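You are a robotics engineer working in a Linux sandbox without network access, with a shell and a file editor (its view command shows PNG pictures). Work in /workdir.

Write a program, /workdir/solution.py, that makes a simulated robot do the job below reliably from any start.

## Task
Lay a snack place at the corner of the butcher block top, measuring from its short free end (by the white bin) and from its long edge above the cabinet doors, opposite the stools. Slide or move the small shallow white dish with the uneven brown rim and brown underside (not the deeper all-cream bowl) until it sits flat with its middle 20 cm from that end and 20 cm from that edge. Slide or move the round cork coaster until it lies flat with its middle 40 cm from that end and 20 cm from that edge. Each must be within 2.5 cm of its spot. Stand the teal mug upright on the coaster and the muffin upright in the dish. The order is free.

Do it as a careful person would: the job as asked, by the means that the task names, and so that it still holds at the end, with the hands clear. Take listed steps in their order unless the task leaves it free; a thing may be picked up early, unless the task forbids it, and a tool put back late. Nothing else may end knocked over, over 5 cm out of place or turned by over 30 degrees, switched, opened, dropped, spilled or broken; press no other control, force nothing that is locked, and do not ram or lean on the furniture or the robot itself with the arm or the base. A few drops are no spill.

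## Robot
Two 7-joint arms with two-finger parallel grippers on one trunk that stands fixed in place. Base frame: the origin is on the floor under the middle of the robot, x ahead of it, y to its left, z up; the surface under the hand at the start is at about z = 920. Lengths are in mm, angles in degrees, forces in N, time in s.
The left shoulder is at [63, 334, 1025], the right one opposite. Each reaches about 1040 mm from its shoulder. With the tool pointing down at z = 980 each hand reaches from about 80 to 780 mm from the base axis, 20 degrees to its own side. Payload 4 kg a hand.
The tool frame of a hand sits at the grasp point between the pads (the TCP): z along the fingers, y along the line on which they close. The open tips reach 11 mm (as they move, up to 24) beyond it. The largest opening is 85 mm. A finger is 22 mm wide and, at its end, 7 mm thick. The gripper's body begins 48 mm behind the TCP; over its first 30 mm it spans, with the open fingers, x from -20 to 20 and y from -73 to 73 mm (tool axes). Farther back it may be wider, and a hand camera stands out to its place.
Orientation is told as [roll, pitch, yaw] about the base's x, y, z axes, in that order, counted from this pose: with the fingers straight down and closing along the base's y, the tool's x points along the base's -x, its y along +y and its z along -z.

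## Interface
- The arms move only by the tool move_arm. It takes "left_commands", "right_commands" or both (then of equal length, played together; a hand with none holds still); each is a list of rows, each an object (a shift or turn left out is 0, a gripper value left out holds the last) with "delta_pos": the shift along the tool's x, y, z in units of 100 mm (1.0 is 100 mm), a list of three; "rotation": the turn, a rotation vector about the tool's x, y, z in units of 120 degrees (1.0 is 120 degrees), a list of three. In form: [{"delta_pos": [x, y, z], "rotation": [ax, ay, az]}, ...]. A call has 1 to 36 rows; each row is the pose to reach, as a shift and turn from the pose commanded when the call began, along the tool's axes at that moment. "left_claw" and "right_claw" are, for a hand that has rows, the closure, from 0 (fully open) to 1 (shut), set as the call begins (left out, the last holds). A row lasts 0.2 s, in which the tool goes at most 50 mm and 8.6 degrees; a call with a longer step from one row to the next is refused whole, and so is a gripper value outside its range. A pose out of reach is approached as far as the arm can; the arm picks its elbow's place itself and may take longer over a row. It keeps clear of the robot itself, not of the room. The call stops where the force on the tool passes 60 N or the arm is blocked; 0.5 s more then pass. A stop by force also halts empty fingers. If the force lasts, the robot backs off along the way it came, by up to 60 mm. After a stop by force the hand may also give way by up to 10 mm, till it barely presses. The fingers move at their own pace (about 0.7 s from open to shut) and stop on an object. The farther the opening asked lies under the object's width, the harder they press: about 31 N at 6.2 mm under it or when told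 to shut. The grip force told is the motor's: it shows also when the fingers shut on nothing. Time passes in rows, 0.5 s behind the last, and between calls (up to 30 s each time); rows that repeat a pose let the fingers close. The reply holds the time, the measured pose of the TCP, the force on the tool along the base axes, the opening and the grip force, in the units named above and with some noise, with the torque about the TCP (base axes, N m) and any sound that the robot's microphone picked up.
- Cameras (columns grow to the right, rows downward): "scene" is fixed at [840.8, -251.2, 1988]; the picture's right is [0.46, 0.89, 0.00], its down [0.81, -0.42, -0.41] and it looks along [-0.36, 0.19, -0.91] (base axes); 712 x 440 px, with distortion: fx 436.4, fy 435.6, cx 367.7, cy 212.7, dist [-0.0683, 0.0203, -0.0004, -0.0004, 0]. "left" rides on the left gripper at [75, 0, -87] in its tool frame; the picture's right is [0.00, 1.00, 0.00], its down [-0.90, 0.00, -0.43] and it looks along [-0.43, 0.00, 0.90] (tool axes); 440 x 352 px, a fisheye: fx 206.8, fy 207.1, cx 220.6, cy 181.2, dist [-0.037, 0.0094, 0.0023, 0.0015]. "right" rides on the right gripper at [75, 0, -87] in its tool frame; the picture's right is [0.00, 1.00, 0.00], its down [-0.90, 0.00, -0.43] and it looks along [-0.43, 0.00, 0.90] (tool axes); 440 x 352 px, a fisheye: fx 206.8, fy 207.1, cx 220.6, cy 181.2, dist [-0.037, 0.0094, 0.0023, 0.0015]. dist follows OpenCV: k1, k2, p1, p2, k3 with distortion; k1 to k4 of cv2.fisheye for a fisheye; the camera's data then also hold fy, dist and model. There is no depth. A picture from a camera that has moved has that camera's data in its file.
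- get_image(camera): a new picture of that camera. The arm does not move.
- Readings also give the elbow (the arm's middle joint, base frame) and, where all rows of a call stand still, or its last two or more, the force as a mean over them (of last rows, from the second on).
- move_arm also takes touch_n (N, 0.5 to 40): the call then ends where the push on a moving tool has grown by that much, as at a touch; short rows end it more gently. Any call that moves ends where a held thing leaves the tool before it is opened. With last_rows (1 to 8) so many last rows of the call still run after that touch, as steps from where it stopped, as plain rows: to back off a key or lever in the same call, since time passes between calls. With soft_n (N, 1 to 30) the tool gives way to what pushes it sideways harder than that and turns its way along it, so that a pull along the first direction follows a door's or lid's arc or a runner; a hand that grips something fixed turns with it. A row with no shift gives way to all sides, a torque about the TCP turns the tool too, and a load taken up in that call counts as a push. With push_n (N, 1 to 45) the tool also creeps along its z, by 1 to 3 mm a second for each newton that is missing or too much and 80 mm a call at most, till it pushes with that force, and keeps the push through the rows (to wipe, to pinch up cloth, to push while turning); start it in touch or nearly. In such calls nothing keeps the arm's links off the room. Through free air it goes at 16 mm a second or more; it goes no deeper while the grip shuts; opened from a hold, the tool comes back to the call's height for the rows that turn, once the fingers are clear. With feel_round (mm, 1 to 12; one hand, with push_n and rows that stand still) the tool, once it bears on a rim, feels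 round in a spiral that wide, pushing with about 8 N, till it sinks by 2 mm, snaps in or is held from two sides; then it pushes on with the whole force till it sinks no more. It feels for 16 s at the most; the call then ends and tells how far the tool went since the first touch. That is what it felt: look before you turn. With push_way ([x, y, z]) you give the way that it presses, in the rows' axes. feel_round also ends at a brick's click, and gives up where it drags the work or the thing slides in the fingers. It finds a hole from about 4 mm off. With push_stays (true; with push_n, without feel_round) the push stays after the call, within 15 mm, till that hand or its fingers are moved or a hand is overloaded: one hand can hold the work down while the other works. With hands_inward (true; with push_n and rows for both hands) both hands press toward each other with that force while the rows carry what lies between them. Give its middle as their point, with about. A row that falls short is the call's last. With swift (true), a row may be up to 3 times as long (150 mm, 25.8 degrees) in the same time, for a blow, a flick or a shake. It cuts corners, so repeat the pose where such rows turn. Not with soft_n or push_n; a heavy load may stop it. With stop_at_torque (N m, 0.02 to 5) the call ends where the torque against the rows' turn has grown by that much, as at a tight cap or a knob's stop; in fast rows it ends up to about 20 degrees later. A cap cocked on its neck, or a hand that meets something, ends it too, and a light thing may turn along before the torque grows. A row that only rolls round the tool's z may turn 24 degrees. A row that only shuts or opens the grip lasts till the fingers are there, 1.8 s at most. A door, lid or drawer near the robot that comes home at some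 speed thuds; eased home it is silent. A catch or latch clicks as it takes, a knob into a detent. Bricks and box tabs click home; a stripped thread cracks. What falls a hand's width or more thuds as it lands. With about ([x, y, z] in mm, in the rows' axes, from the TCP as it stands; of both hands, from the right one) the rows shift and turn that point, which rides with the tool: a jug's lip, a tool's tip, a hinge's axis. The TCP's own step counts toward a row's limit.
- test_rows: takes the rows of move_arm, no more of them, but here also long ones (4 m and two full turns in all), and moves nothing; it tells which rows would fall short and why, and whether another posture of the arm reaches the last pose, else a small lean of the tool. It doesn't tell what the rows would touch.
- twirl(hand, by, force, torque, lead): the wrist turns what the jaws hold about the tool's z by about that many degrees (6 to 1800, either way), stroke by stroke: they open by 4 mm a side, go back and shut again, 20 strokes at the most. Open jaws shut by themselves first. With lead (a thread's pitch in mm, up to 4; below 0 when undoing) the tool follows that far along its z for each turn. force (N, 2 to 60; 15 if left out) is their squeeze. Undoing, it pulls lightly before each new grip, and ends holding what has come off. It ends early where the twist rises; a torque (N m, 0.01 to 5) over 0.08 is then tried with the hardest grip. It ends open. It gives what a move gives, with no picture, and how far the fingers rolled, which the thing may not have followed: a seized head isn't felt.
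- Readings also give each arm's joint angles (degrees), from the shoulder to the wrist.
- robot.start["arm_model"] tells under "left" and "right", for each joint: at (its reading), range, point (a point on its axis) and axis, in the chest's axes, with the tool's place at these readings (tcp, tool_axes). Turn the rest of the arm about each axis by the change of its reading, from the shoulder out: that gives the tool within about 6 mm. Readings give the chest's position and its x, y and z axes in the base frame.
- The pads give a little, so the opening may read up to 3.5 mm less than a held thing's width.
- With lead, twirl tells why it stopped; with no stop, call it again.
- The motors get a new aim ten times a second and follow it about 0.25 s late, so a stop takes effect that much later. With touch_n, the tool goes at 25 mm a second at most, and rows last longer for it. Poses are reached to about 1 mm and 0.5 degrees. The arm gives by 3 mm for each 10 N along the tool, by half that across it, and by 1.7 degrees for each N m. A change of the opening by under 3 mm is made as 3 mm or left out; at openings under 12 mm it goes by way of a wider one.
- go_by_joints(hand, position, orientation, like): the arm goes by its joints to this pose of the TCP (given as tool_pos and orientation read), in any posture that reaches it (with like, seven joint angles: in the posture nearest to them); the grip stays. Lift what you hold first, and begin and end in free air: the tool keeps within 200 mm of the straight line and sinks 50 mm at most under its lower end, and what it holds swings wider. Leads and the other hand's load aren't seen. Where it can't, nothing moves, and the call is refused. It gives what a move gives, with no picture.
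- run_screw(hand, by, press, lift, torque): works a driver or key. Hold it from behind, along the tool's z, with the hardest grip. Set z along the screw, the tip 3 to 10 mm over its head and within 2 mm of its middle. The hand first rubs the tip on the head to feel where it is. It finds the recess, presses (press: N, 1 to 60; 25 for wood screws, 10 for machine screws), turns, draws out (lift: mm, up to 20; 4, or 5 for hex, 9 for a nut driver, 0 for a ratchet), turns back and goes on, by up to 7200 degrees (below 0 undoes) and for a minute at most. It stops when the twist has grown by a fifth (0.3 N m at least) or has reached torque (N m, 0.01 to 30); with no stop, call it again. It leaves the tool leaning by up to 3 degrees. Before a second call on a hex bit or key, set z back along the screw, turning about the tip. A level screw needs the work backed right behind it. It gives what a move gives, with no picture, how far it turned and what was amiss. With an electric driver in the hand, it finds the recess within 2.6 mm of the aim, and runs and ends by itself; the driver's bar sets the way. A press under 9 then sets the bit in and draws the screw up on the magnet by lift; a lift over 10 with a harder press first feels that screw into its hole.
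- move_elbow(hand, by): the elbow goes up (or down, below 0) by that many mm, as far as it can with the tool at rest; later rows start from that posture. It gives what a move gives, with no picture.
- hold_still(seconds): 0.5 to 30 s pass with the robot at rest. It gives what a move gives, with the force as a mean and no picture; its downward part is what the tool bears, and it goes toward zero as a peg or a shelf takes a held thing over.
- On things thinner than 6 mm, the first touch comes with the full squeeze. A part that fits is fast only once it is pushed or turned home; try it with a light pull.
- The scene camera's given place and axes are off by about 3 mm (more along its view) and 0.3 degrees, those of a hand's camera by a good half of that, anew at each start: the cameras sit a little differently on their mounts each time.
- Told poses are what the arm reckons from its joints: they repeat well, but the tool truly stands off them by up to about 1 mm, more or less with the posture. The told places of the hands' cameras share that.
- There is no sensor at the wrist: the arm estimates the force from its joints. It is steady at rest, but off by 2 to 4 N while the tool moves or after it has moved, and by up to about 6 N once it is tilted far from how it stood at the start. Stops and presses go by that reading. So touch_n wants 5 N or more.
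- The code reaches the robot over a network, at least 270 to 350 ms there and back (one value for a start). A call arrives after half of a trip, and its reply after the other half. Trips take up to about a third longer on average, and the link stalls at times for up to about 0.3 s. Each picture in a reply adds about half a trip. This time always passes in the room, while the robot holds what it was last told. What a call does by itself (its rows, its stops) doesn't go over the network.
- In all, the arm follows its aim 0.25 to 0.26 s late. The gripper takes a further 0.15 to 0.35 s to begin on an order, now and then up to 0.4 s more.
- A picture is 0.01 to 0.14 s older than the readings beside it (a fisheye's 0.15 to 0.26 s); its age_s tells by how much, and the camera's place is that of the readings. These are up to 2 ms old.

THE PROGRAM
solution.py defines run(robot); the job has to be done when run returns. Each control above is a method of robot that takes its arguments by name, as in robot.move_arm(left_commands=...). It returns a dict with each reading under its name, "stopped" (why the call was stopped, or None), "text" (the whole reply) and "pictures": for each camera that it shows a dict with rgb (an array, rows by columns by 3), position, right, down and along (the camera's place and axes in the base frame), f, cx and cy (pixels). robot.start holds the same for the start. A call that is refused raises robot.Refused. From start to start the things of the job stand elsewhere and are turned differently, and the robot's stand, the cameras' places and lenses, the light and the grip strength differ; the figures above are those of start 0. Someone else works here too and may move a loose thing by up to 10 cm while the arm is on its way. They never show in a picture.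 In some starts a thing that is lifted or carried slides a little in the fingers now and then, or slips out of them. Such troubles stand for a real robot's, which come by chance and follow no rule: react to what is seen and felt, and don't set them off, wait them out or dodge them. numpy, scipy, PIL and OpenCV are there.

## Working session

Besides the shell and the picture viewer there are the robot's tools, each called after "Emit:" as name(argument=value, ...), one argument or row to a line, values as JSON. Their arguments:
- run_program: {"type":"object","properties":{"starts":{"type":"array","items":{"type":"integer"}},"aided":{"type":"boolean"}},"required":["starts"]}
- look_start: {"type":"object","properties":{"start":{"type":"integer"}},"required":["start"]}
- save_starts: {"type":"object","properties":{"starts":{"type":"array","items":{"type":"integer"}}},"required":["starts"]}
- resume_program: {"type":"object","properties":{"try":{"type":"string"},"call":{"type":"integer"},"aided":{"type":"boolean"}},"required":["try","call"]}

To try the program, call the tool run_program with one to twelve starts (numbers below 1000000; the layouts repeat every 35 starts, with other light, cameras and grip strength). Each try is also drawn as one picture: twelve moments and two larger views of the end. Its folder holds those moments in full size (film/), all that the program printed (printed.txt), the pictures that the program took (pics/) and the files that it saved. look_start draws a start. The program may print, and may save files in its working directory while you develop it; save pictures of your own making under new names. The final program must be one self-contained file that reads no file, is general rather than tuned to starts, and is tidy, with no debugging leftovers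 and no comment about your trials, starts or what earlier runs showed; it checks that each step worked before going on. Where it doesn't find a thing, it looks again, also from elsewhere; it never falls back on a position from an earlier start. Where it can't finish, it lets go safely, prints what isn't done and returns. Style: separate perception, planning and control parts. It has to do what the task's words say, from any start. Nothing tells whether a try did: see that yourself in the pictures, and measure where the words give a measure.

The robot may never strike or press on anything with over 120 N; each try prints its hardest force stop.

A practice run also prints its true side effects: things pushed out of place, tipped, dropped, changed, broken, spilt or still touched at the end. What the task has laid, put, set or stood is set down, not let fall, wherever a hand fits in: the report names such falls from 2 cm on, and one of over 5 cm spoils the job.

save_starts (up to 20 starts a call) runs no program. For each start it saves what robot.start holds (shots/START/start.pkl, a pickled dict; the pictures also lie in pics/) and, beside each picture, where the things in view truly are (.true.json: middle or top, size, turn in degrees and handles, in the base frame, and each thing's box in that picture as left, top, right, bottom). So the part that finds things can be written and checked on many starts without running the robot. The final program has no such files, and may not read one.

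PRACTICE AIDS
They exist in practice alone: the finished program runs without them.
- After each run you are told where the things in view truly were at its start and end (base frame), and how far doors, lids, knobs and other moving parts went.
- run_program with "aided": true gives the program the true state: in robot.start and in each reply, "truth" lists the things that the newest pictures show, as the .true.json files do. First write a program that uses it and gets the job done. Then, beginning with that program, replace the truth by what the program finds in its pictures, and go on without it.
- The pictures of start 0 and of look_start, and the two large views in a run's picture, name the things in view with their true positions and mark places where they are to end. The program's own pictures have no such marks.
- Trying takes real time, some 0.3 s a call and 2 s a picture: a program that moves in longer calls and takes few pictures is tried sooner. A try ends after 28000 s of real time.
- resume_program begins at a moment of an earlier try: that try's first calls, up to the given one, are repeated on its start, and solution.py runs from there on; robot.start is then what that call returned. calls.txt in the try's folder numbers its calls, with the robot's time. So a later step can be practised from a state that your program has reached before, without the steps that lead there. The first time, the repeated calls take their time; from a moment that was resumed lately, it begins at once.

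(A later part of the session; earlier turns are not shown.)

```bash
cd /workdir; cut -c1-210 runs/011_start0/log.txt
```

```text
  #1 t=5.3 left rows=23 {'left_claw': 0.0} [381.4, 412.1, 1188.8] F [2.2, 0.4, -0.9] w 85.3 0.1  
  #2 t=10.8 left rows=23 {'left_claw': 0.0} [199.6, 601.3, 1220.2] F [2.4, 0.9, 0.4] w 85.3 0.1  
  #3 t=16.3 right rows=23 {'right_claw': 0.0} [371.2, -416.0, 1203.5] F [-0.1, 1.2, -0.6] w 85.3 0.0  
  #4 t=21.7 right rows=23 {'right_claw': 0.0} [199.2, -600.8, 1220.2] F [-0.1, 0.8, -0.2] w 85.3 0.0  
  #5 picture scene 0
top (Top(corner=array([261.6, 511.5]), turn=-0.5), np.float64(457.52424435483084))
  #6 t=26.4 left rows=14 {'left_claw': 0.0} [329.0, 355.6, 1172.1] F [1.2, 1.9, -1.7] w 85.3 0.1  
  #7 picture left 1
top (Top(corner=array([268.6, 510.5]), turn=0.0), np.float64(279.0150146608552))
cand dish [(0.94, [1.0, -2.0]), (0.43, [17.0, -598.0]), (0.15, [267.0, -152.0])]
  #8 t=31.9 left rows=13 {'left_claw': 0.0} [629.4, 74.6, 1173.7] F [2.2, 1.6, -0.4] w 85.3 0.1  
  #9 picture left 2
cand dish [(0.93, [1.0, 2.0]), (0.19, [-189.0, -30.0])]
sight dish [678.6  56.5] err [0.6 1.5] floor 0.0 handle None
  #10 picture left 3
cand dish [(0.89, [-1.0, 1.0])]
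sight dish [676.6  55.5] err [-1.4  0.5] floor 0.0 handle None
cand muffin [(0.77, [3.0, -1.0]), (0.36, [-5.0, -63.0]), (0.34, [-127.0, -235.0])]
  #11 t=39.0 left rows=24 {'left_claw': 0.0} [199.4, 601.6, 1220.8] F [2.0, 1.3, 0.5] w 85.3 0.0  
  #12 t=44.7 right rows=24 {'right_claw': 0.0} [703.9, -155.6, 1174.6] F [0.1, 0.6, 0.4] w 85.3 0.1  
  #13 picture right 4
cand muffin [(0.79, [5.0, 3.0]), (0.38, [-7.0, -61.0]), (0.35, [-91.0, -101.0])]
sight muffin [ 777.5 -132.4] err [3.5 1.6] floor 0.0 handle None
  #14 picture right 5
cand muffin [(0.78, [4.0, 2.0])]
sight muffin [ 777.3 -132.4] err [3.3 1.6] floor 0.0 handle None
cand coaster [(0.89, [1.0, -3.0]), (0.4, [341.0, 661.0]), (0.36, [311.0, 537.0])]
  #15 t=47.9 right rows=4 {'right_claw': 0.0} [608.3, -215.2, 1140.0] F [0.0, 0.7, 0.0] w 85.3 0.0  
  #16 picture right 6
cand coaster [(0.86, [3.0, 3.0]), (0.27, [-131.0, -103.0]), (0.25, [15.0, 97.0])]
sight coaster [ 662.6 -197.5] err [2.6 2.5] floor 0.0 handle None
  #17 picture right 7
cand coaster [(0.89, [2.0, 3.0])]
sight coaster [ 661.6 -197.5] err [1.6 2.5] floor 0.0 handle None
cand mug [(0.88, [-1.0, -7.0])]
  #18 t=51.9 right rows=9 {'right_claw': 0.0} [484.4, -431.5, 1227.7] F [1.7, 1.3, 0.5] w 85.3 0.1  
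  #19 picture right 8
cand mug [(0.67, [1.0, -1.0])]
sight mug [ 538.6 -437.5] err [ 0.7 -0.8] floor 0.0 handle 164.0
  #20 picture right 9
cand mug [(0.66, [-0.0, -1.0])]
sight mug [ 537.6 -437.5] err [-0.3 -0.8] floor 0.0 handle 164.0
GRIP dish [676.6  55.5] [468.6 310.5] Grip(hand='left', height=40, lean=22, skew=0, roll=90, ahead=-62, aside=0.0, opening=38)
  #21 t=57.1 right rows=13 {'right_claw': 0.0} [200.2, -601.2, 1220.6] F [0.9, 0.7, -0.2] w 85.3 0.0 | dish [678.  55.] z941.0 tilt0 yaw-5.0 
  #22 t=61.9 left rows=20 {'left_claw': 0.55} [484.4, 458.7, 1145.3] F [1.3, 0.7, 0.7] w 38.1 0.2 | dish [678.  55.] z941.0 tilt0 yaw-5.0 
  #23 t=66.5 left rows=19 {'left_claw': 0.55} [575.0, 101.7, 1080.9] F [-0.1, 0.8, 0.1] w 38.1 0.1 | dish [678.  55.] z941.0 tilt0 yaw-5.0 
  #24 picture left 10
cand dish [(0.78, [2.0, -1.0])]
sight dish [679.6  53.5] err [ 1.6 -1.5] floor 0.0 handle None
  #25 t=69.1 left rows=6 {} [602.7, 88.6, 1016.0] F [0.5, 2.2, -0.8] w 38.1 0.1 | dish [678.  55.] z941.0 tilt0 yaw-5.0 
  #26 picture left 11
cand dish [(0.69, [1.0, -1.0])]
sight dish [678.6  53.5] err [ 0.6 -1.5] floor 0.0 handle None
  #27 t=70.6 left rows=1 {} [604.3, 87.3, 1007.7] F [1.0, 1.2, 0.7] w 38.1 0.1 | dish [678.  55.] z941.0 tilt0 yaw-5.0 
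  #28 t=73.7 left rows=8 {'touch_n': 8} [621.9, 79.1, 960.2] F [1.8, 1.2, -0.1] w 38.1 0.0 | dish [678.  55.] z941.0 tilt0 yaw-5.0 
  #29 t=75.3 left rows=1 {'left_claw': 1.0} [622.5, 79.2, 961.2] F [1.1, 1.7, -0.2] w 6.5 31.5 | dish [681.  53.] z942.0 tilt2 yaw-6.0 
  #30 t=80.3 left rows=21 {} [406.3, 314.2, 961.3] F [0.5, 0.9, 2.3] w 5.9 30.6 | dish [471. 310.] z942.0 tilt2 yaw15.0 
  #31 t=82.0 left rows=1 {'left_claw': 0.55} [406.4, 314.5, 960.5] F [1.0, 0.7, -0.9] w 38.1 0.1 | dish [471. 311.] z941.0 tilt0 yaw15.0 
  #32 t=84.4 left rows=8 {} [358.6, 318.1, 1080.2] F [2.0, 2.6, -2.6] w 38.1 0.1 | dish [471. 311.] z941.0 tilt0 yaw15.0 
  #33 t=89.0 left rows=19 {'left_claw': 0.0} [415.7, 313.6, 1174.2] F [1.4, 0.9, -0.8] w 85.3 0.1 | dish [471. 311.] z941.0 tilt0 yaw15.0 
  #34 picture left 12
cand dish [(0.96, [-0.0, -0.0]), (0.16, [-120.0, -68.0]), (0.07, [96.0, 186.0])]
sight dish [470.6 310.5] err [-0.4 -0.5] floor 0.0 handle None
  #35 picture left 13
cand dish [(0.9, [-1.0, 1.0])]
sight dish [469.6 311.5] err [-1.4  0.5] floor 0.0 handle None
  #36 t=94.2 left rows=16 {'left_claw': 0.0} [198.6, 600.8, 1219.2] F [1.8, 1.6, 0.6] w 85.3 0.1 | dish [471. 311.] z941.0 tilt0 yaw15.0 
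  #37 picture scene 14
cand dish [(0.97, [-2.0, -2.0]), (0.43, [224.0, -854.0]), (0.14, [472.0, -408.0])]
cand muffin [(0.77, [3.0, -1.0]), (0.37, [-5.0, -63.0]), (0.36, [-125.0, -233.0])]
cand coaster [(0.89, [1.0, -3.0]), (0.37, [341.0, 663.0]), (0.36, [311.0, 537.0])]
cand mug [(0.88, [-1.0, -7.0])]
GRIP muffin [ 777.3 -132.4] [469.6 311.5] Grip(hand='right', height=np.float64(40.69163633885919), lean=24, skew=0, roll=180.0, ahead=np.float64(3.2538931446064017), aside=0.0, opening=85.0)
  #38 t=102.2 right rows=25 {'right_claw': 0.0} [729.4, -145.6, 1079.0] F [-0.7, 0.5, 1.0] w 85.3 0.0 | muffin [ 774. -134.] z957.0 tilt0 yaw104.0 
  #39 picture right 15
cand muffin [(0.75, [2.0, 2.0])]
sight muffin [ 776.9 -132.7] err [2.9 1.3] floor 0.0 handle None
  #40 t=104.6 right rows=5 {} [756.2, -138.6, 1015.8] F [-1.0, 1.5, 1.2] w 85.3 0.1 | muffin [ 774. -134.] z957.0 tilt0 yaw104.0 
  #41 picture right 16
cand muffin [(0.65, [2.0, 1.0])]
sight muffin [ 777.7 -132.8] err [3.7 1.2] floor 0.0 handle None
  #42 t=106.1 right rows=1 {} [761.2, -137.9, 1008.3] F [-1.0, 1.1, 1.0] w 85.3 0.1 | muffin [ 774. -134.] z957.0 tilt0 yaw104.0 
WIDTH 76.2 relyaw 88
  #43 t=109.2 right rows=8 {'touch_n': 8} [780.4, -131.8, 960.9] F [0.0, 0.1, 0.4] w 85.3 0.0 | muffin [ 774. -134.] z957.0 tilt0 yaw104.0 
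  #44 picture right 17
cand muffin [(0.58, [4.0, 3.0])]
sight muffin [ 777.3 -131.9] err [3.3 2.1] floor 0.0 handle None
  #45 t=112.2 right rows=1 {'right_claw': 0.23} [780.2, -132.1, 960.1] F [0.7, 0.5, 0.2] w 66.7 1.3 | muffin [ 775. -133.] z958.0 tilt0 yaw103.0 STOP stopped in row 1 (right hand): the held thing left the tool;
  #46 t=114.5 right rows=1 {'right_claw': 0.26} [780.1, -132.2, 959.6] F [1.0, 0.5, 0.5] w 64.8 1.6 | muffin [ 776. -133.] z958.0 tilt0 yaw103.0 STOP stopped in row 1 (right hand): the held thing left the tool;
  #47 picture right 18
  #48 t=116.6 right rows=4 {} [780.6, -132.0, 972.9] F [0.4, 1.3, 0.6] w 62.4 2.5 | muffin [ 777. -133.] z968.0 tilt0 yaw103.0 
  #49 picture right 19
SHIFT 3.4
  #50 t=122.4 right rows=22 {} [556.6, 190.9, 972.0] F [1.0, 0.8, 0.1] w 62.4 2.6 | muffin [554. 188.] z967.0 tilt0 yaw134.0 
  #51 picture right 20
SHIFT 4.1
cand dish [(0.92, [2.0, -1.0])]
sight dish [472.6 309.5] err [ 1.6 -1.5] floor 0.0 handle None
  #52 t=124.5 right rows=4 {} [557.3, 189.8, 1011.3] F [-0.5, 1.8, -1.0] w 62.4 3.1 | muffin [555. 187.] z1006.0 tilt0 yaw134.0 
  #53 t=127.2 right rows=9 {} [470.7, 314.5, 1009.5] F [0.0, -0.5, -0.1] w 62.4 2.5 | muffin [469. 312.] z1004.0 tilt0 yaw145.0 
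  #54 t=128.8 right rows=4 {} [471.0, 314.9, 977.5] F [-0.4, 1.1, 0.1] w 62.4 3.0 | muffin [469. 312.] z972.0 tilt0 yaw145.0 
  #55 t=130.5 right rows=4 {'touch_n': 8} [471.5, 314.7, 969.7] F [0.7, 1.8, 2.1] w 62.4 2.6 | muffin [469. 312.] z965.0 tilt0 yaw145.0 
  #56 t=131.9 right rows=1 {'right_claw': 0.0} [471.1, 313.7, 968.5] F [0.0, 1.2, 1.4] w 84.8 0.0 | muffin [469. 311.] z964.0 tilt0 yaw145.0 
  #57 t=134.1 right rows=7 {} [445.4, 272.0, 1080.4] F [0.4, 1.8, 1.1] w 84.8 0.1 | muffin [469. 311.] z964.0 tilt0 yaw145.0 
  #58 t=142.2 right rows=36 {'right_claw': 0.0} [200.8, -602.4, 1219.8] F [-0.1, -0.1, -1.0] w 84.8 0.1 | muffin [469. 311.] z964.0 tilt0 yaw145.0 
  #59 t=146.2 left rows=16 {'left_claw': 0.0} [416.3, 313.0, 1181.8] F [0.1, 2.1, 0.3] w 85.3 0.0 | muffin [469. 311.] z964.0 tilt0 yaw145.0 
  #60 picture left 21
cand muffin [(0.79, [1.0, 3.0]), (0.17, [11.0, 91.0]), (0.15, [25.0, -93.0])]
sight muffin [469.8 314.9] err [0.8 3.9] floor 7.0 handle None
  #61 picture left 22
cand muffin [(0.78, [1.0, 2.0])]
sight muffin [470.  314.6] err [1.  3.6] floor 7.0 handle None
  #62 t=151.3 left rows=16 {'left_claw': 0.0} [199.6, 603.1, 1219.2] F [3.0, 1.5, -0.1] w 85.3 0.0 | muffin [469. 311.] z964.0 tilt0 yaw145.0 
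  #63 picture scene 23
cand dish [(0.92, [1.0, -4.0]), (0.44, [225.0, -854.0]), (0.15, [473.0, -420.0])]
cand muffin [(0.75, [-2.0, -0.0]), (0.36, [178.0, -680.0]), (0.34, [264.0, -732.0])]
cand coaster [(0.89, [1.0, -3.0]), (0.39, [341.0, 663.0]), (0.36, [311.0, 537.0])]
cand mug [(0.88, [-1.0, -7.0])]
GRIP coaster [ 661.6 -197.5] [468.6 110.5] Grip(hand='right', height=30, lean=10, skew=0, roll=180.0, ahead=0.0, aside=0.0, opening=34)
  #64 t=158.3 right rows=21 {'right_claw': 0.6} [637.8, -201.0, 1080.3] F [0.8, 0.5, -0.1] w 33.5 0.0 | coaster [ 660. -200.] z923.0 tilt0 yaw90.0 
  #65 picture right 24
cand coaster [(0.87, [2.0, 2.0])]
sight coaster [ 661.6 -198.5] err [1.6 1.5] floor 0.0 handle None
  #66 t=161.1 right rows=7 {} [655.8, -200.4, 983.5] F [0.7, 1.9, 0.3] w 33.5 0.0 | coaster [ 660. -200.] z923.0 tilt0 yaw90.0 
  #67 picture right 25
cand coaster [(0.8, [2.0, 2.0])]
sight coaster [ 661.6 -198.5] err [1.6 1.5] floor 0.0 handle None
  #68 t=162.7 right rows=1 {} [657.2, -199.1, 978.2] F [0.2, 2.0, 0.6] w 33.5 0.1 | coaster [ 660. -200.] z923.0 tilt0 yaw90.0 
  #69 t=164.2 right rows=3 {} [661.5, -198.8, 961.0] F [-0.3, 1.4, 0.8] w 33.5 0.1 | coaster [ 660. -200.] z923.0 tilt0 yaw90.0 
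  #70 t=166.6 right rows=8 {'touch_n': 6} [661.8, -198.3, 951.7] F [-0.8, 0.8, 1.3] w 33.5 0.0 | coaster [ 660. -200.] z923.0 tilt0 yaw90.0 STOP stopped in row 8 (right hand): the force on the tool changed by a
  #71 t=168.6 right rows=6 {'push_n': 10} [661.8, -198.3, 951.6] F [-3.4, 0.3, 10.1] w 33.5 0.3 | coaster [ 660. -200.] z923.0 tilt0 yaw90.0 
  #72 t=175.4 right rows=30 {'push_n': 10} [469.8, 109.4, 951.3] F [1.6, -0.9, 11.1] w 34.0 0.9 | coaster [472. 105.] z923.0 tilt0 yaw124.0 
  #73 t=176.5 right rows=1 {'right_claw': 0.6} [469.8, 109.4, 951.3] F [1.7, -0.8, 10.9] w 34.0 0.3 | coaster [472. 105.] z923.0 tilt0 yaw124.0 
  #74 t=178.9 right rows=8 {} [452.0, 93.4, 1072.1] F [0.4, 1.1, -1.3] w 33.5 0.0 | coaster [468. 105.] z923.0 tilt0 yaw124.0 
  #75 t=185.3 right rows=28 {'right_claw': 0.0} [200.8, -602.5, 1219.4] F [0.5, 1.9, 0.8] w 85.3 0.1 | coaster [468. 105.] z923.0 tilt0 yaw124.0 
  #76 t=190.6 left rows=21 {'left_claw': 0.0} [420.1, 134.7, 1142.0] F [0.6, 0.6, -0.6] w 85.3 0.1 | coaster [468. 105.] z923.0 tilt0 yaw124.0 
  #77 picture left 26
cand coaster [(0.83, [1.0, 2.0]), (0.37, [-173.0, -84.0]), (0.29, [-31.0, 90.0])]
sight coaster [468.6 106.5] err [0.6 1.5] floor 0.0 handle None
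  #78 picture left 27
cand coaster [(0.85, [1.0, 2.0])]
sight coaster [468.6 106.5] err [0.6 1.5] floor 0.0 handle None
  #79 t=196.8 left rows=21 {'left_claw': 0.0} [200.7, 603.0, 1218.0] F [0.5, 2.1, -1.5] w 85.3 0.1 | coaster [468. 105.] z923.0 tilt0 yaw124.0 
  #80 picture scene 28
cand dish [(0.92, [1.0, -4.0]), (0.44, [225.0, -854.0]), (0.15, [471.0, -420.0])]
cand muffin [(0.75, [-2.0, -0.0]), (0.35, [178.0, -680.0]), (0.33, [264.0, -732.0])]
cand coaster [(0.84, [1.0, -2.0]), (0.37, [533.0, 358.0]), (0.34, [503.0, 232.0])]
cand mug [(0.88, [-1.0, -7.0])]
GRIP mug [ 537.6 -437.5] [468.6 106.5] Grip(hand='right', height=78, lean=0, skew=0, roll=180.0, ahead=0.0, aside=-35, opening=34)
  #81 t=202.1 right rows=13 {'right_claw': 0.6} [529.8, -470.2, 1080.1] F [-0.7, -0.2, 0.3] w 34.3 0.1 | mug [ 537.9 -436.7] z968.0 tilt0 yaw166.0 
  #82 picture right 29
cand mug [(0.87, [1.0, 1.0])]
sight mug [ 538.6 -435.5] err [0.7 1.2] floor 0.0 handle None
  #83 t=203.9 right rows=2 {} [531.7, -469.4, 1052.5] F [0.1, 0.4, -0.8] w 34.3 0.1 | mug [ 537.9 -436.7] z968.0 tilt0 yaw166.0 
  #84 picture right 30
cand mug [(0.85, [1.0, 1.0])]
sight mug [ 538.6 -435.5] err [0.7 1.2] floor 0.0 handle None
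  #85 t=205.5 right rows=1 {} [531.1, -470.8, 1045.3] F [-0.5, 0.6, -1.5] w 34.3 0.0 | mug [ 537.9 -436.7] z968.0 tilt0 yaw166.0 
  #86 t=208.3 right rows=7 {'touch_n': 8} [531.6, -468.9, 998.2] F [1.5, 1.0, 0.8] w 34.3 0.1 | mug [ 537.9 -436.7] z968.0 tilt0 yaw166.0 
  #87 t=209.9 right rows=1 {'right_claw': 1.0} [531.2, -469.3, 999.1] F [-0.1, 0.6, 1.1] w 5.9 30.0 | mug [ 539.7 -435.4] z968.0 tilt1 yaw164.0 
  #88 t=211.6 right rows=4 {} [531.7, -469.2, 1015.4] F [-0.7, 0.5, -4.0] w 5.9 30.1 | mug [ 540.7 -435.4] z984.0 tilt2 yaw164.0 
  #89 picture right 31
  #90 t=217.3 right rows=22 {} [493.1, -74.8, 1015.5] F [-0.3, 0.2, -1.7] w 5.9 30.4 | mug [473.7 -45. ] z984.0 tilt2 yaw-149.0 
  #91 picture right 32
cand coaster [(0.81, [3.0, 1.0])]
sight coaster [470.6 105.5] err [2.6 0.5] floor 0.0 handle None
  #92 t=218.8 right rows=1 {} [493.8, -74.4, 1016.0] F [-0.4, 0.2, -1.8] w 5.9 30.6 | mug [474.7 -45. ] z985.0 tilt2 yaw-149.0 
  #93 t=221.6 right rows=9 {} [493.8, 83.1, 1016.0] F [-0.6, 0.4, -3.8] w 5.9 30.3 | mug [469.3 108.3] z984.0 tilt2 yaw-137.0 
  #94 t=224.2 right rows=13 {'touch_n': 5} [494.4, 82.2, 1006.2] F [-0.1, 0.4, -1.3] w 5.9 30.4 | mug [469.3 107.3] z975.0 tilt1 yaw-137.0 STOP stopped in row 9 (right hand): the force on the tool changed by as
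  #95 t=225.7 right rows=1 {'right_claw': 0.6} [494.4, 82.3, 1006.3] F [-0.5, 0.7, 0.1] w 34.0 0.1 | mug [470.3 107.3] z975.0 tilt0 yaw-137.0 
  #96 t=227.5 right rows=5 {} [494.4, 82.2, 1079.8] F [0.3, 0.0, -0.8] w 34.0 0.1 | mug [470.3 107.3] z975.0 tilt0 yaw-137.0 
  #97 t=233.9 right rows=28 {'right_claw': 0.0} [201.5, -601.6, 1219.5] F [0.5, 1.3, -0.6] w 85.3 0.0 | mug [470.3 107.3] z975.0 tilt0 yaw-137.0 
  #98 t=239.1 left rows=21 {'left_claw': 0.0} [419.9, 131.7, 1228.3] F [-1.2, 1.0, -1.3] w 85.3 0.1 | mug [470.3 107.3] z975.0 tilt0 yaw-137.0 
  #99 picture left 33
cand mug [(0.79, [0.0, 1.0])]
sight mug [470.6 108.5] err [0.4 1.2] floor 7.0 handle 224.0
  #100 picture left 34
cand mug [(0.77, [-4.0, 1.0])]
sight mug [466.6 108.5] err [-3.6  1.2] floor 7.0 handle 224.0
  #101 t=245.2 left rows=21 {'left_claw': 0.0} [200.3, 602.0, 1218.9] F [0.6, 0.7, 0.0] w 85.3 0.1 | mug [470.3 107.3] z975.0 tilt0 yaw-137.0 
  #102 picture scene 35
cand dish [(0.92, [1.0, -4.0]), (0.43, [225.0, -854.0]), (0.15, [473.0, -420.0])]
cand muffin [(0.74, [-4.0, 6.0]), (0.37, [180.0, -678.0]), (0.33, [264.0, -732.0])]
cand coaster [(0.38, [533.0, 356.0]), (0.36, [503.0, 232.0]), (0.34, [287.0, 354.0])]
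cand mug [(0.8, [-6.0, 1.0]), (0.07, [-8.0, -73.0]), (0.05, [64.0, -21.0])]
  #103 t=250.6 left rows=16 {'left_claw': 0.0} [416.6, 313.6, 1175.3] F [0.9, 3.2, -0.3] w 85.3 0.1 | mug [470.3 107.3] z975.0 tilt0 yaw-137.0 
  #104 picture left 36
cand dish [(0.88, [2.0, 1.0]), (0.16, [-118.0, -73.0]), (0.06, [94.0, 189.0])]
sight dish [471.6 311.5] err [1.6 0.5] floor 0.0 handle None
  #105 picture left 37
cand dish [(0.83, [2.0, -0.0])]
sight dish [471.6 310.5] err [ 1.6 -0.5] floor 0.0 handle None
  #106 t=252.7 left rows=1 {'left_claw': 0.0} [416.7, 317.6, 1181.8] F [1.6, 1.1, -2.6] w 85.3 0.1 | mug [470.3 107.3] z975.0 tilt0 yaw-137.0 
  #107 picture left 38
cand muffin [(0.72, [1.0, 2.0]), (0.17, [25.0, -92.0]), (0.16, [11.0, 88.0])]
sight muffin [470.3 314.1] err [1.3 3.1] floor 7.0 handle None
  #108 picture left 39
cand muffin [(0.71, [1.0, 1.0])]
sight muffin [470.6 313.6] err [1.6 2.6] floor 7.0 handle None
  #109 t=256.0 left rows=7 {'left_claw': 0.0} [419.1, 134.1, 1228.0] F [1.8, -0.4, -0.8] w 85.3 0.0 | mug [470.3 107.3] z975.0 tilt0 yaw-137.0 
  #110 picture left 40
cand mug [(0.85, [2.0, 1.0])]
sight mug [472.6 108.5] err [2.4 1.2] floor 7.0 handle 220.0
  #111 picture left 41
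cand mug [(0.81, [1.0, -1.0])]
sight mug [471.6 106.5] err [ 1.4 -0.8] floor 7.0 handle 220.0
  #112 t=262.2 left rows=21 {'left_claw': 0.0} [200.6, 601.7, 1218.7] F [0.7, 2.1, -0.9] w 85.3 0.1 | mug [470.3 107.3] z975.0 tilt0 yaw-137.0 
  #113 picture scene 42
cand dish [(0.92, [1.0, -4.0]), (0.43, [223.0, -854.0]), (0.14, [473.0, -420.0])]
cand muffin [(0.75, [-4.0, 6.0]), (0.34, [178.0, -678.0]), (0.33, [264.0, -732.0])]
cand coaster [(0.38, [533.0, 356.0]), (0.36, [503.0, 232.0]), (0.34, [287.0, 356.0])]
cand mug [(0.8, [-6.0, 1.0]), (0.07, [-8.0, -73.0]), (0.06, [64.0, -23.0])]
PRINT The snack place is laid.
```

View /workdir/runs/011_start0/film.png

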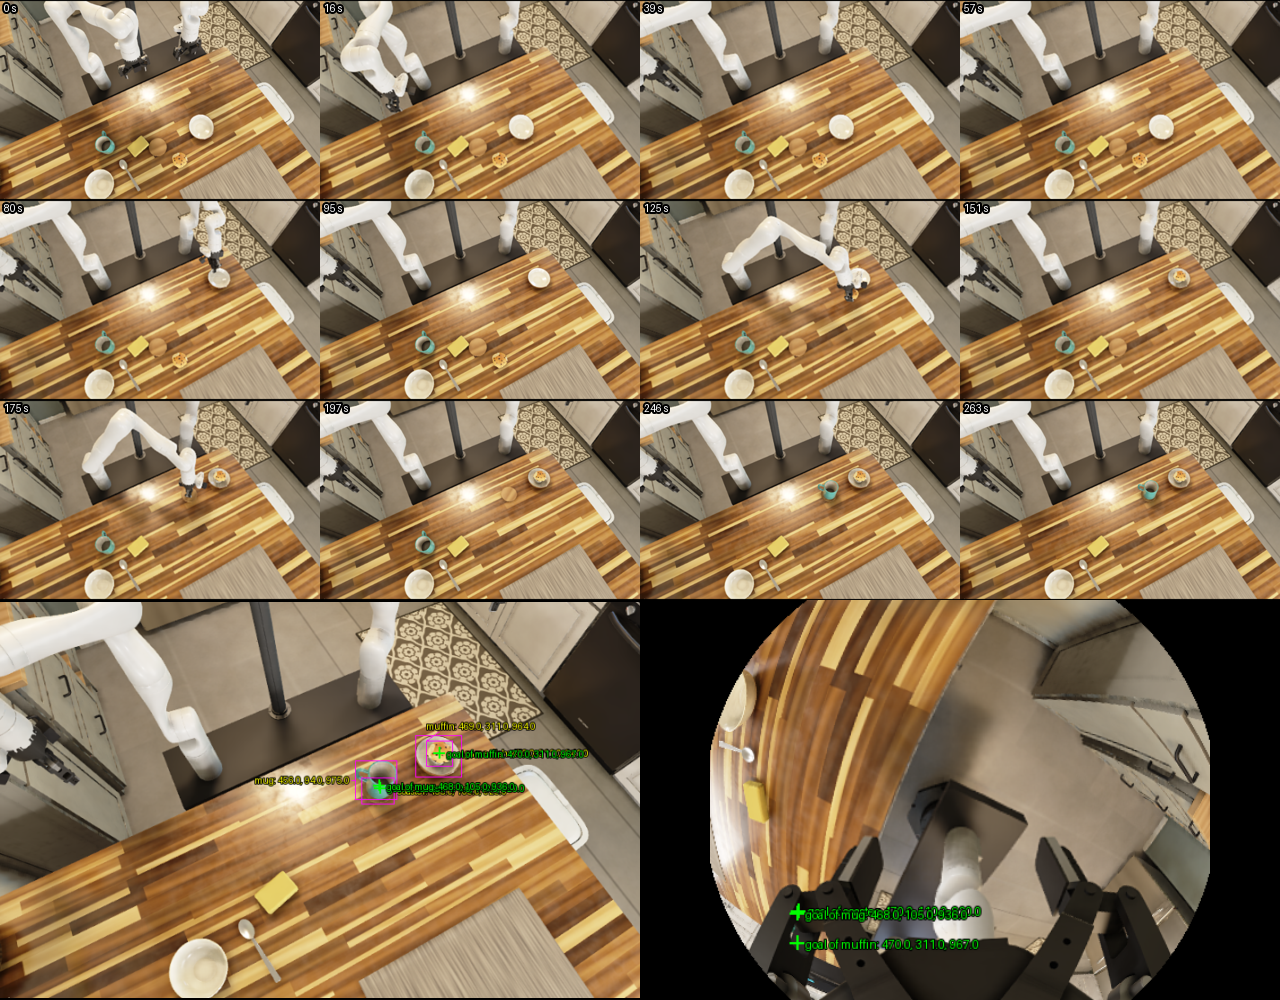

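```bash
cd /workdir && wc -l src/*.py && cat src/a_head.py src/b_perc.py
```

```text
   74 src/a_head.py
  375 src/b_perc.py
  217 src/c_plan.py
  124 src/d_ctrl.py
  318 src/e_job.py
 1108 total
"""Lay a snack place at the corner of a butcher block top.

The dish and the coaster are slid to their spots, the muffin is stood in the dish and
the mug on the coaster.  The file has four parts: perception (pictures to places),
planning (grips and routes), control (arm moves) and the job that ties them together.
Lengths are in mm, angles in degrees, forces in N, places in the robot's base frame.
"""
import itertools
from dataclasses import dataclass, replace

import cv2
import numpy as np
from scipy import ndimage
from scipy.spatial.transform import Rotation

TOP_Z = 920.0
SPOTS = {"dish": (200.0, 200.0), "coaster": (400.0, 200.0)}  # from the end, from the edge
BASE_OF = {"muffin": "dish", "mug": "coaster"}


@dataclass(frozen=True)
class Shape:
    """A round thing, the circle by which it is seen, and the level at which it bears a load."""
    radius: float
    height: float
    ring_radius: float
    ring_height: float
    seat: float = 0.0


SHAPES = {
    "dish": Shape(70.0, 42.0, 67.5, 41.0, seat=7.0),
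    "muffin": Shape(39.0, 75.0, 36.5, 48.0),
    "coaster": Shape(48.0, 7.0, 48.0, 7.0, seat=7.0),
    "mug": Shape(39.0, 95.0, 37.0, 94.0),
}
HANDLE_REACH = 78.0


class Setback(Exception):
    """A step didn't work; the job looks afresh and goes on from what it finds."""


def unit(angle):
    """Level unit vector(s) at an angle from the base's x."""
    angle = np.radians(angle)
    return np.stack([np.cos(angle), np.sin(angle)], -1)


def bearing(vector):
    vector = np.asarray(vector)
    return np.degrees(np.arctan2(vector[..., 1], vector[..., 0]))


def wrapped(angle):
    return (angle + 180.0) % 360.0 - 180.0


def distance(a, b):
    return np.linalg.norm(np.asarray(a) - np.asarray(b), axis=-1)


def ramp(value, low, high):
    """0 at low, 1 at high, and level beyond them."""
    return np.clip((value - low) / (high - low), 0, 1)


def at_height(xy, height):
    """Points that lie `height` above the top."""
    xy = np.asarray(xy, float)
    z = np.broadcast_to(TOP_Z + np.asarray(height, float), xy.shape[:-1])
    return np.concatenate([xy, z[..., None]], -1)


# ======================================================================================
# Perception
# ======================================================================================

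class Grid:
    """A level raster; its rows run along the base's x and its columns along y."""

    def __init__(self, low, high, step):
        self.low, self.step = np.asarray(low, float), step
        axes = [np.arange(a, b + step / 2, step) for a, b in zip(low, high)]
        self.xy = np.stack(np.meshgrid(*axes, indexing="ij"), -1)
        self.shape = self.xy.shape[:2]

    @classmethod
    def around(cls, centre, reach, step):
        return cls(np.asarray(centre) - reach, np.asarray(centre) + reach, step)

    def cell(self, xy):
        index = np.rint((np.asarray(xy) - self.low) / self.step).astype(int)
        index = np.clip(index, 0, np.array(self.shape) - 1)
        return index[..., 0], index[..., 1]


def chroma(rgb):
    """Log ratios red/green and blue/green, and log brightness."""
    logs = np.log(rgb + 4.0)
    return np.stack([logs[..., 0] - logs[..., 1], logs[..., 2] - logs[..., 1], logs[..., 1]], -1)


class Colours:
    """What a view shows at a 2-D array of points, classed relative to the wood's colour."""

    def __init__(self, rgb, seen, wood):
        self.rgb = rgb
        self.red, self.blue, self.light = np.moveaxis(chroma(rgb) - wood, -1, 0)
        self.teal = seen & (self.red < -0.45) & (self.blue - self.red > 0.95) & (rgb[..., 1] > 35)
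        self.teal &= rgb[..., 1] > 1.06 * rgb[..., 0]
        self.grey = seen & (self.blue > 0.27) & ~self.teal
        self.white = self.grey & (self.light > 0.0)
        self.yellow = seen & (self.red + self.blue < -0.22) & (self.red < -0.11) & ~self.teal
        self.wood = seen & (self.blue < 0.24) & (self.red > -0.33) & ~self.yellow
        self.seen = seen


class View:
    """A picture with its camera; for a hand's camera, also the opening of the fingers."""

    def __init__(self, picture, opening=None):
        self.opening = opening
        self.rgb = np.asarray(picture["rgb"], np.float32)
        self.position = np.asarray(picture["position"], float)
        self.axes = np.array([picture[k] for k in ("right", "down", "along")], float)
        self.focal = np.array([picture["f"], picture.get("fy", picture["f"])], float)
        self.centre = np.array([picture["cx"], picture["cy"]], float)
        self.dist = np.asarray(picture.get("dist", np.zeros(5)), float)
        self.fisheye = picture.get("model") == "fisheye"
        tones = chroma(self.rgb[::2, ::2]).reshape(-1, 3)
        warm = (tones[:, 0] > 0.12) & (tones[:, 1] < -0.33)
        self.wood = np.median(tones[warm] if warm.any() else tones, axis=0)

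    def project(self, points):
        """Pixels of points, and whether each lies in the usable field."""
        x, y, z = np.moveaxis((points - self.position) @ self.axes.T, -1, 0)
        off_axis = np.arctan2(np.hypot(x, y), z)
        clear = True if self.opening is None else ~self.behind_fingers(x, y, z)
        if self.fisheye:
            bent = off_axis * np.polyval([*self.dist[3::-1], 1.0], off_axis ** 2)
            plane = np.stack([x, y], -1) * (bent / np.maximum(np.hypot(x, y), 1e-9))[..., None]
        else:
            k1, k2, p1, p2, k3 = self.dist
            x, y = x / np.maximum(z, 1.0), y / np.maximum(z, 1.0)
            r2 = x * x + y * y
            gain = np.polyval([k3, k2, k1, 1.0], r2)
            plane = np.stack([x * gain + 2 * p1 * x * y + p2 * (r2 + 2 * x * x),
                              y * gain + 2 * p2 * x * y + p1 * (r2 + 2 * y * y)], -1)
        pixels = self.centre + self.focal * plane
        size = np.array(self.rgb.shape[1::-1])
        inside = ((pixels > 1) & (pixels < size - 2)).all(-1) & (off_axis < np.radians(60))
        if self.fisheye:
            inside &= distance(pixels, self.centre) < 0.48 * size[0]
        return pixels.astype(np.float32), inside & clear

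    def behind_fingers(self, x, y, z):
        """Whether rays, given in the camera's axes, cross the gripper's plane where it is solid."""
        length = 75.0 / np.maximum(0.9 * y + 0.43 * z, 1e-6)
        aside, ahead = np.abs(x) * length, (0.9 * z - 0.43 * y) * length - 87.0
        half = self.opening / 2
        finger = (aside > 0.92 * half - 1) & (aside < 1.17 * half + 16 + 0.9 * np.maximum(8 - ahead, 0))
        return (finger & (ahead < 48 - 0.3 * half)) | (ahead < -40)

    def colours(self, xy, height):
        pixels, seen = self.project(at_height(xy, height))
        rgb = cv2.remap(self.rgb, pixels, None, cv2.INTER_CUBIC, borderMode=cv2.BORDER_REPLICATE)
        return Colours(np.clip(rgb, 0, 255), seen, self.wood)

    def grain(self, xy, height):
        """The size of a pixel at a place, in mm."""
        return float(distance(at_height(xy, height), self.position)) / self.focal[0]


def annulus(inner, outer, step):
    """A soft-edged ring kernel that sums to one, and the angle of each of its cells."""
    half = int(np.ceil(outer / step)) + 1
    x, y = np.mgrid[-half:half + 1, -half:half + 1] * step
    r = np.hypot(x, y)
    kernel = np.clip((outer - r) / step + 0.5, 0, 1) * np.clip((r - inner) / step + 0.5, 0, 1)
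    return (kernel / kernel.sum()).astype(np.float32), np.arctan2(y, x).astype(np.float32)


def spread(field, kernel):
    return cv2.filter2D(field.astype(np.float32), -1, kernel, borderType=cv2.BORDER_CONSTANT)


def smooth(image, sigma):
    return cv2.GaussianBlur(image.astype(np.float32), (0, 0), sigma)


class Plan:
    """A view redrawn from straight above, true to scale at one height."""

    def __init__(self, view, grid, height, hidden=None):
        self.grid, self.colours = grid, view.colours(grid.xy, height)
        self.grain = view.grain(grid.xy.mean((0, 1)), height)
        seen = self.colours.seen if hidden is None else self.colours.seen & ~hidden
        self.seen = ndimage.binary_erosion(seen, iterations=2)
        image = smooth(np.sqrt(self.colours.rgb), max(0.7, 0.4 * self.grain / grid.step))
        gx, gy = np.gradient(image, axis=(0, 1))
        floor = (0.12 * grid.step / self.grain) ** 2
        weight = self.seen / ((gx * gx + gy * gy).sum(-1) + floor)
        self.edge_cos = (gx * gx - gy * gy).sum(-1) * weight
        self.edge_sin = (2 * gx * gy).sum(-1) * weight

    def share(self, field, inner, outer):
        """Mean of a field over the visible part of a ring about each cell."""
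        kernel, _ = annulus(inner, outer, self.grid.step)
        return spread(field * self.seen, kernel) / np.maximum(spread(self.seen, kernel), 0.3)

    def scatter(self, field, radius):
        """Standard deviation of a field within a radius of each cell."""
        field = smooth(field, 2.4 / self.grid.step)
        variance = self.share(field * field, 0, radius) - self.share(field, 0, radius) ** 2
        return np.sqrt(np.maximum(variance, 0))

    def roundness(self, radius, width):
        """How well the edges follow a circle about each cell: 0 by chance, 1 at best."""
        kernel, angle = annulus(radius - width / 2, radius + width / 2, self.grid.step)
        votes = (spread(self.edge_cos, kernel * np.cos(2 * angle))
                 + spread(self.edge_sin, kernel * np.sin(2 * angle)))
        return votes / np.maximum(spread(self.seen, kernel), 0.55)

    def specks(self):
        """Small dark spots on a warm ground, such as the chips of a muffin."""
        sigma = 2.6 / self.grid.step
        light = smooth(self.colours.light, sigma)
        gx, gy = np.gradient(light)
        (gxx, gxy), gyy = np.gradient(gx), np.gradient(gy, axis=1)
        weakest = ((gxx + gyy) / 2 - np.hypot((gxx - gyy) / 2, gxy)) * sigma ** 2
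        warm = smooth(self.colours.blue, 3 * sigma) < 0.12
        return np.clip((weakest - 0.012) / 0.02, 0, 1) * warm


def dish_likeness(plan, radius, line):
    """White inside, ending at the brown rim; the deeper bowl is white to beyond that."""
    white = plan.colours.white
    return (plan.roundness(radius, line + 3) * ramp(plan.share(white, 50, 62), 0.3, 0.7)
            * ramp(plan.share(white, radius + 1, radius + 5), 0.9, 0.25))


def coaster_likeness(plan, radius, line):
    """A disc of one even, wood-like colour."""
    tones = plan.colours
    return (plan.roundness(radius, line) * ramp(plan.share(tones.wood, 0, radius - 5), 0.5, 0.8)
            * ramp(plan.share(plan.specks(), 0, 32), 0.03, 0.01)
            * ramp(plan.scatter(tones.red, radius - 8), 0.08, 0.04)
            * ramp(plan.share(tones.light, 0, radius - 8), -0.6, -0.3))


def mug_likeness(plan, radius, line):
    """A teal ring round a grey hollow."""
    tones = plan.colours
    return (plan.roundness(radius, line + 3)
            * ramp(plan.share(tones.teal, radius - 2, radius + 2), 0.03, 0.3)
            * ramp(plan.share(tones.teal, 0, radius - 8), 0.4, 0.1)
            * ramp(plan.share(tones.wood, 0, radius - 8), 0.9, 0.5))


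def muffin_likeness(plan, radius, line):
    """A roundish golden patch with dark chips."""
    tones = plan.colours
    return (ramp(plan.share(plan.specks(), 0, 32), 0.0, 0.06)
            * (0.2 + plan.roundness(radius, line + 5))
            * ramp(plan.share(tones.blue, 0, radius - 10), 0.08, -0.06)
            * ramp(plan.share(tones.light, 0, radius - 10), -0.45, -0.15))


IN_VIEW = {False: (0.6, 0.95), True: (0.35, 0.6)}
LIKENESS = {"dish": dish_likeness, "coaster": coaster_likeness,
            "mug": mug_likeness, "muffin": muffin_likeness}


def candidates(name, view, grid, allowed, floor=0.0, hidden=None):
    """Places where the named thing may be, as (score, xy), the best first."""
    shape = SHAPES[name]
    plan = Plan(view, grid, floor + shape.ring_height, hidden)
    score = LIKENESS[name](plan, shape.ring_radius, max(2.0, 1.3 * plan.grain))
    score *= ramp(spread(plan.colours.seen, annulus(0, shape.radius, grid.step)[0]), *IN_VIEW[view.fisheye])
    peaks = (score == ndimage.maximum_filter(score, int(60 / grid.step))) & (score > 0.05) & allowed
    return sorted(zip(score[peaks], grid.xy[peaks]), key=lambda found: -found[0])


def in_line_with(view, points, height, xy, radius, top):
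    """Which points at a height the view sees in line with an upright cylinder at xy."""
    eye = view.position
    covered = np.zeros(points.shape[:-1], bool)
    for level in np.linspace(0.0, top, 9):
        scale = (eye[2] - TOP_Z - level) / (eye[2] - TOP_Z - height)
        covered |= distance(eye[:2] + (points - eye[:2]) * scale, xy) < radius
    return covered


def handle_bearing(view, xy, floor):
    """The way in which the handle of a mug at xy points, or None if it doesn't show."""
    mug, angles = SHAPES["mug"], np.arange(0.0, 360.0, 4.0)
    points = xy + np.arange(mug.radius + 7, HANDLE_REACH, 2.0)[None, :, None] * unit(angles)[:, None, :]
    votes = np.zeros(len(angles))
    for height in floor + np.array([0.75, 0.87]) * mug.height:
        body = in_line_with(view, points, height, xy, mug.radius + 3, floor + mug.height)
        votes += (view.colours(points, height).teal & ~body).mean(1) / 2
    votes = ndimage.gaussian_filter1d(votes, 1.5, mode="wrap")
    return float(angles[votes.argmax()]) if votes.max() > 0.2 else None


def muffin_outline(view, xy, floor):
    """The edge of a muffin's cap: the closed path round xy along the strongest contrast."""
    rays, radii = unit(np.arange(0.0, 360.0, 5.0)), np.arange(27.0, 48.0, 0.5)
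    tones = view.colours(xy + radii[None, :, None] * rays[:, None, :], floor + SHAPES["muffin"].ring_height)
    slope = ndimage.gaussian_filter(np.sqrt(tones.rgb), (0.5, 1.2, 0), order=(0, 1, 0), mode="nearest")
    gain = np.sqrt(np.linalg.norm(slope, axis=-1))
    gain -= 0.004 * (radii - SHAPES["muffin"].ring_radius) ** 2
    bend = 0.06 * (radii[:, None] - radii[None, :]) ** 2
    total, links = np.zeros(len(radii)), []
    for row in np.tile(gain, (3, 1)):
        options = total[None, :] - bend
        links.append(options.argmax(1))
        total = options.max(1) + row
    path = [int(total.argmax())]
    for link in links[:0:-1]:
        path.append(link[path[-1]])
    return xy + radii[path[::-1][len(rays):2 * len(rays)], None] * rays


@dataclass(frozen=True)
class Thing:
    """Where a thing stands; a mug also has its handle's bearing, a muffin its outline."""
    xy: np.ndarray
    floor: float = 0.0
    handle: float = None
    outline: np.ndarray = None


def floor_under(name, xy, things):
    """The height of what the named thing would stand on at xy."""
    base = BASE_OF.get(name)
    if base in things and distance(xy, things[base].xy) < 48:
        return SHAPES[base].seat
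    return 0.0


def sight(name, view, near, reach, things):
    """The named thing as a hand's view shows it within reach of a place, or None."""
    grid = Grid.around(near, reach + 90, 1.0 if reach < 150 else 2.0)
    hidden = None
    if name == "coaster" and "mug" in things:
        mug = SHAPES["mug"]
        hidden = in_line_with(view, grid.xy, SHAPES[name].height, things["mug"].xy,
                              mug.radius + 3, things["mug"].floor + mug.height)
    found = candidates(name, view, grid, distance(grid.xy, near) < reach,
                       floor_under(name, near, things), hidden)
    if not found or found[0][0] < 0.43:
        return None
    xy = found[0][1]
    floor = floor_under(name, xy, things)
    if name == "mug":
        return Thing(xy, floor, handle=handle_bearing(view, xy, floor))
    if name == "muffin":
        outline = muffin_outline(view, xy, floor)
        return Thing(outline_middle(outline), floor, outline=outline)
    return Thing(xy)


def outline_middle(outline):
    """The point that lies most nearly midway between the sides, whichever way is across."""
    across = unit(np.arange(0.0, 180.0, 10.0))
    extents = outline @ across.T
    return np.linalg.lstsq(across, (extents.max(0) + extents.min(0)) / 2, rcond=None)[0]


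def shift_in_hand(before, after, point):
    """How far a held, speckled thing with its top at `point` has moved between two hand views."""
    def texture(view):
        light = np.log(view.rgb.mean(-1) + 4.0)
        return np.clip(128 + 250 * (smooth(light, 1.0) - smooth(light, 8.0)), 0, 255).astype(np.uint8)

    middle, depth = before.project(point)[0], distance(point, before.position)
    grain = depth / before.focal[0]
    mask = cv2.circle(np.zeros(before.rgb.shape[:2], np.uint8), (int(middle[0]), int(middle[1])),
                      int(22 / grain), 255, -1)
    first, second = texture(before), texture(after)
    marks = cv2.goodFeaturesToTrack(first, 20, 0.02, 8, mask=mask)
    if marks is None or len(marks) < 4:
        return np.inf
    moved = cv2.calcOpticalFlowPyrLK(first, second, marks, None, winSize=(21, 21), maxLevel=1)[0]
    fit, agree = cv2.estimateAffinePartial2D(marks - middle, moved - middle, ransacReprojThreshold=2.0)
    if fit is None or agree.mean() < 0.5:
        return np.inf
    sunk = depth * (1 / np.hypot(*fit[:, 0]) - 1)
    return float(np.hypot(sunk, grain * np.hypot(*fit[:, 2])))


@dataclass(frozen=True)
class Top:
    """The butcher block: its corner, and the bearing of its short end."""
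    corner: np.ndarray
    turn: float

    def place(self, from_end, from_edge):
        return self.corner + from_edge * unit(self.turn) + from_end * unit(self.turn - 90)

    def inset(self, xy):
        """How far points lie inside the nearer of the two sides."""
        offset = np.asarray(xy) - self.corner
        return np.minimum(offset @ unit(self.turn), offset @ unit(self.turn - 90))


def side_line(tones, axis, band, count):
    """Of the first lines across an axis, the one that best parts grey from the wood after it.

    Returns its index and the number of cells along which it does so.
    """
    wood, grey, blue = (np.moveaxis(field, axis, 0).cumsum(0) / band
                        for field in (tones.wood, tones.grey, tones.blue))
    line = np.arange(band, count)
    sharp = ramp(2 * blue[line] - blue[line - band] - blue[line + band], 0.05, 0.3)
    support = ((grey[line] - grey[line - band]) * (wood[line + band] - wood[line]) * sharp).sum(1)
    return line[support.argmax()], support.max()


def fit_top(view, near, reach, step):
    """The top whose corner lies within reach of `near`, and how long its weaker side shows."""
    along = np.arange(-reach, reach + 350.0, step)
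    first, second = (axis[..., None] for axis in np.meshgrid(along, along, indexing="ij"))
    band, count = int(max(12.0 / step, 3)), int(2 * reach / step)
    fits = []
    for turn in np.arange(-12.0, 12.1, 0.5):
        points = near + first * unit(turn) + second * unit(turn - 90)
        tones = view.colours(points, 0.0)
        (row, edge), (column, end) = (side_line(tones, axis, band, count) for axis in (0, 1))
        corner = points[row:row + 2, column:column + 2].mean((0, 1))
        fits.append((edge + end, Top(corner, float(turn)), min(edge, end) * step))
    return max(fits, key=lambda fit: fit[0])[1:]


def clutter_in(view, grid, top, things):
    """Cells of the top that hold something other than the things; glare has no sharp edge."""
    tones = view.colours(grid.xy, 0.0)
    sharp = ndimage.morphological_gradient(tones.blue, size=3) > 0.25
    taken = tones.yellow | tones.teal | (tones.grey & ndimage.binary_dilation(sharp, iterations=2))
    taken &= top.inset(grid.xy) > 25
    for name, thing in things.items():
        radius = HANDLE_REACH if name == "mug" else SHAPES[name].radius
        taken &= ~in_line_with(view, grid.xy, 0.0, thing.xy, radius + 12, thing.floor + SHAPES[name].height)
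    patches, _ = ndimage.label(ndimage.binary_opening(taken, np.ones((2, 2))))
    return (patches > 0) & (np.bincount(patches.ravel())[patches] * grid.step ** 2 > 400)
```

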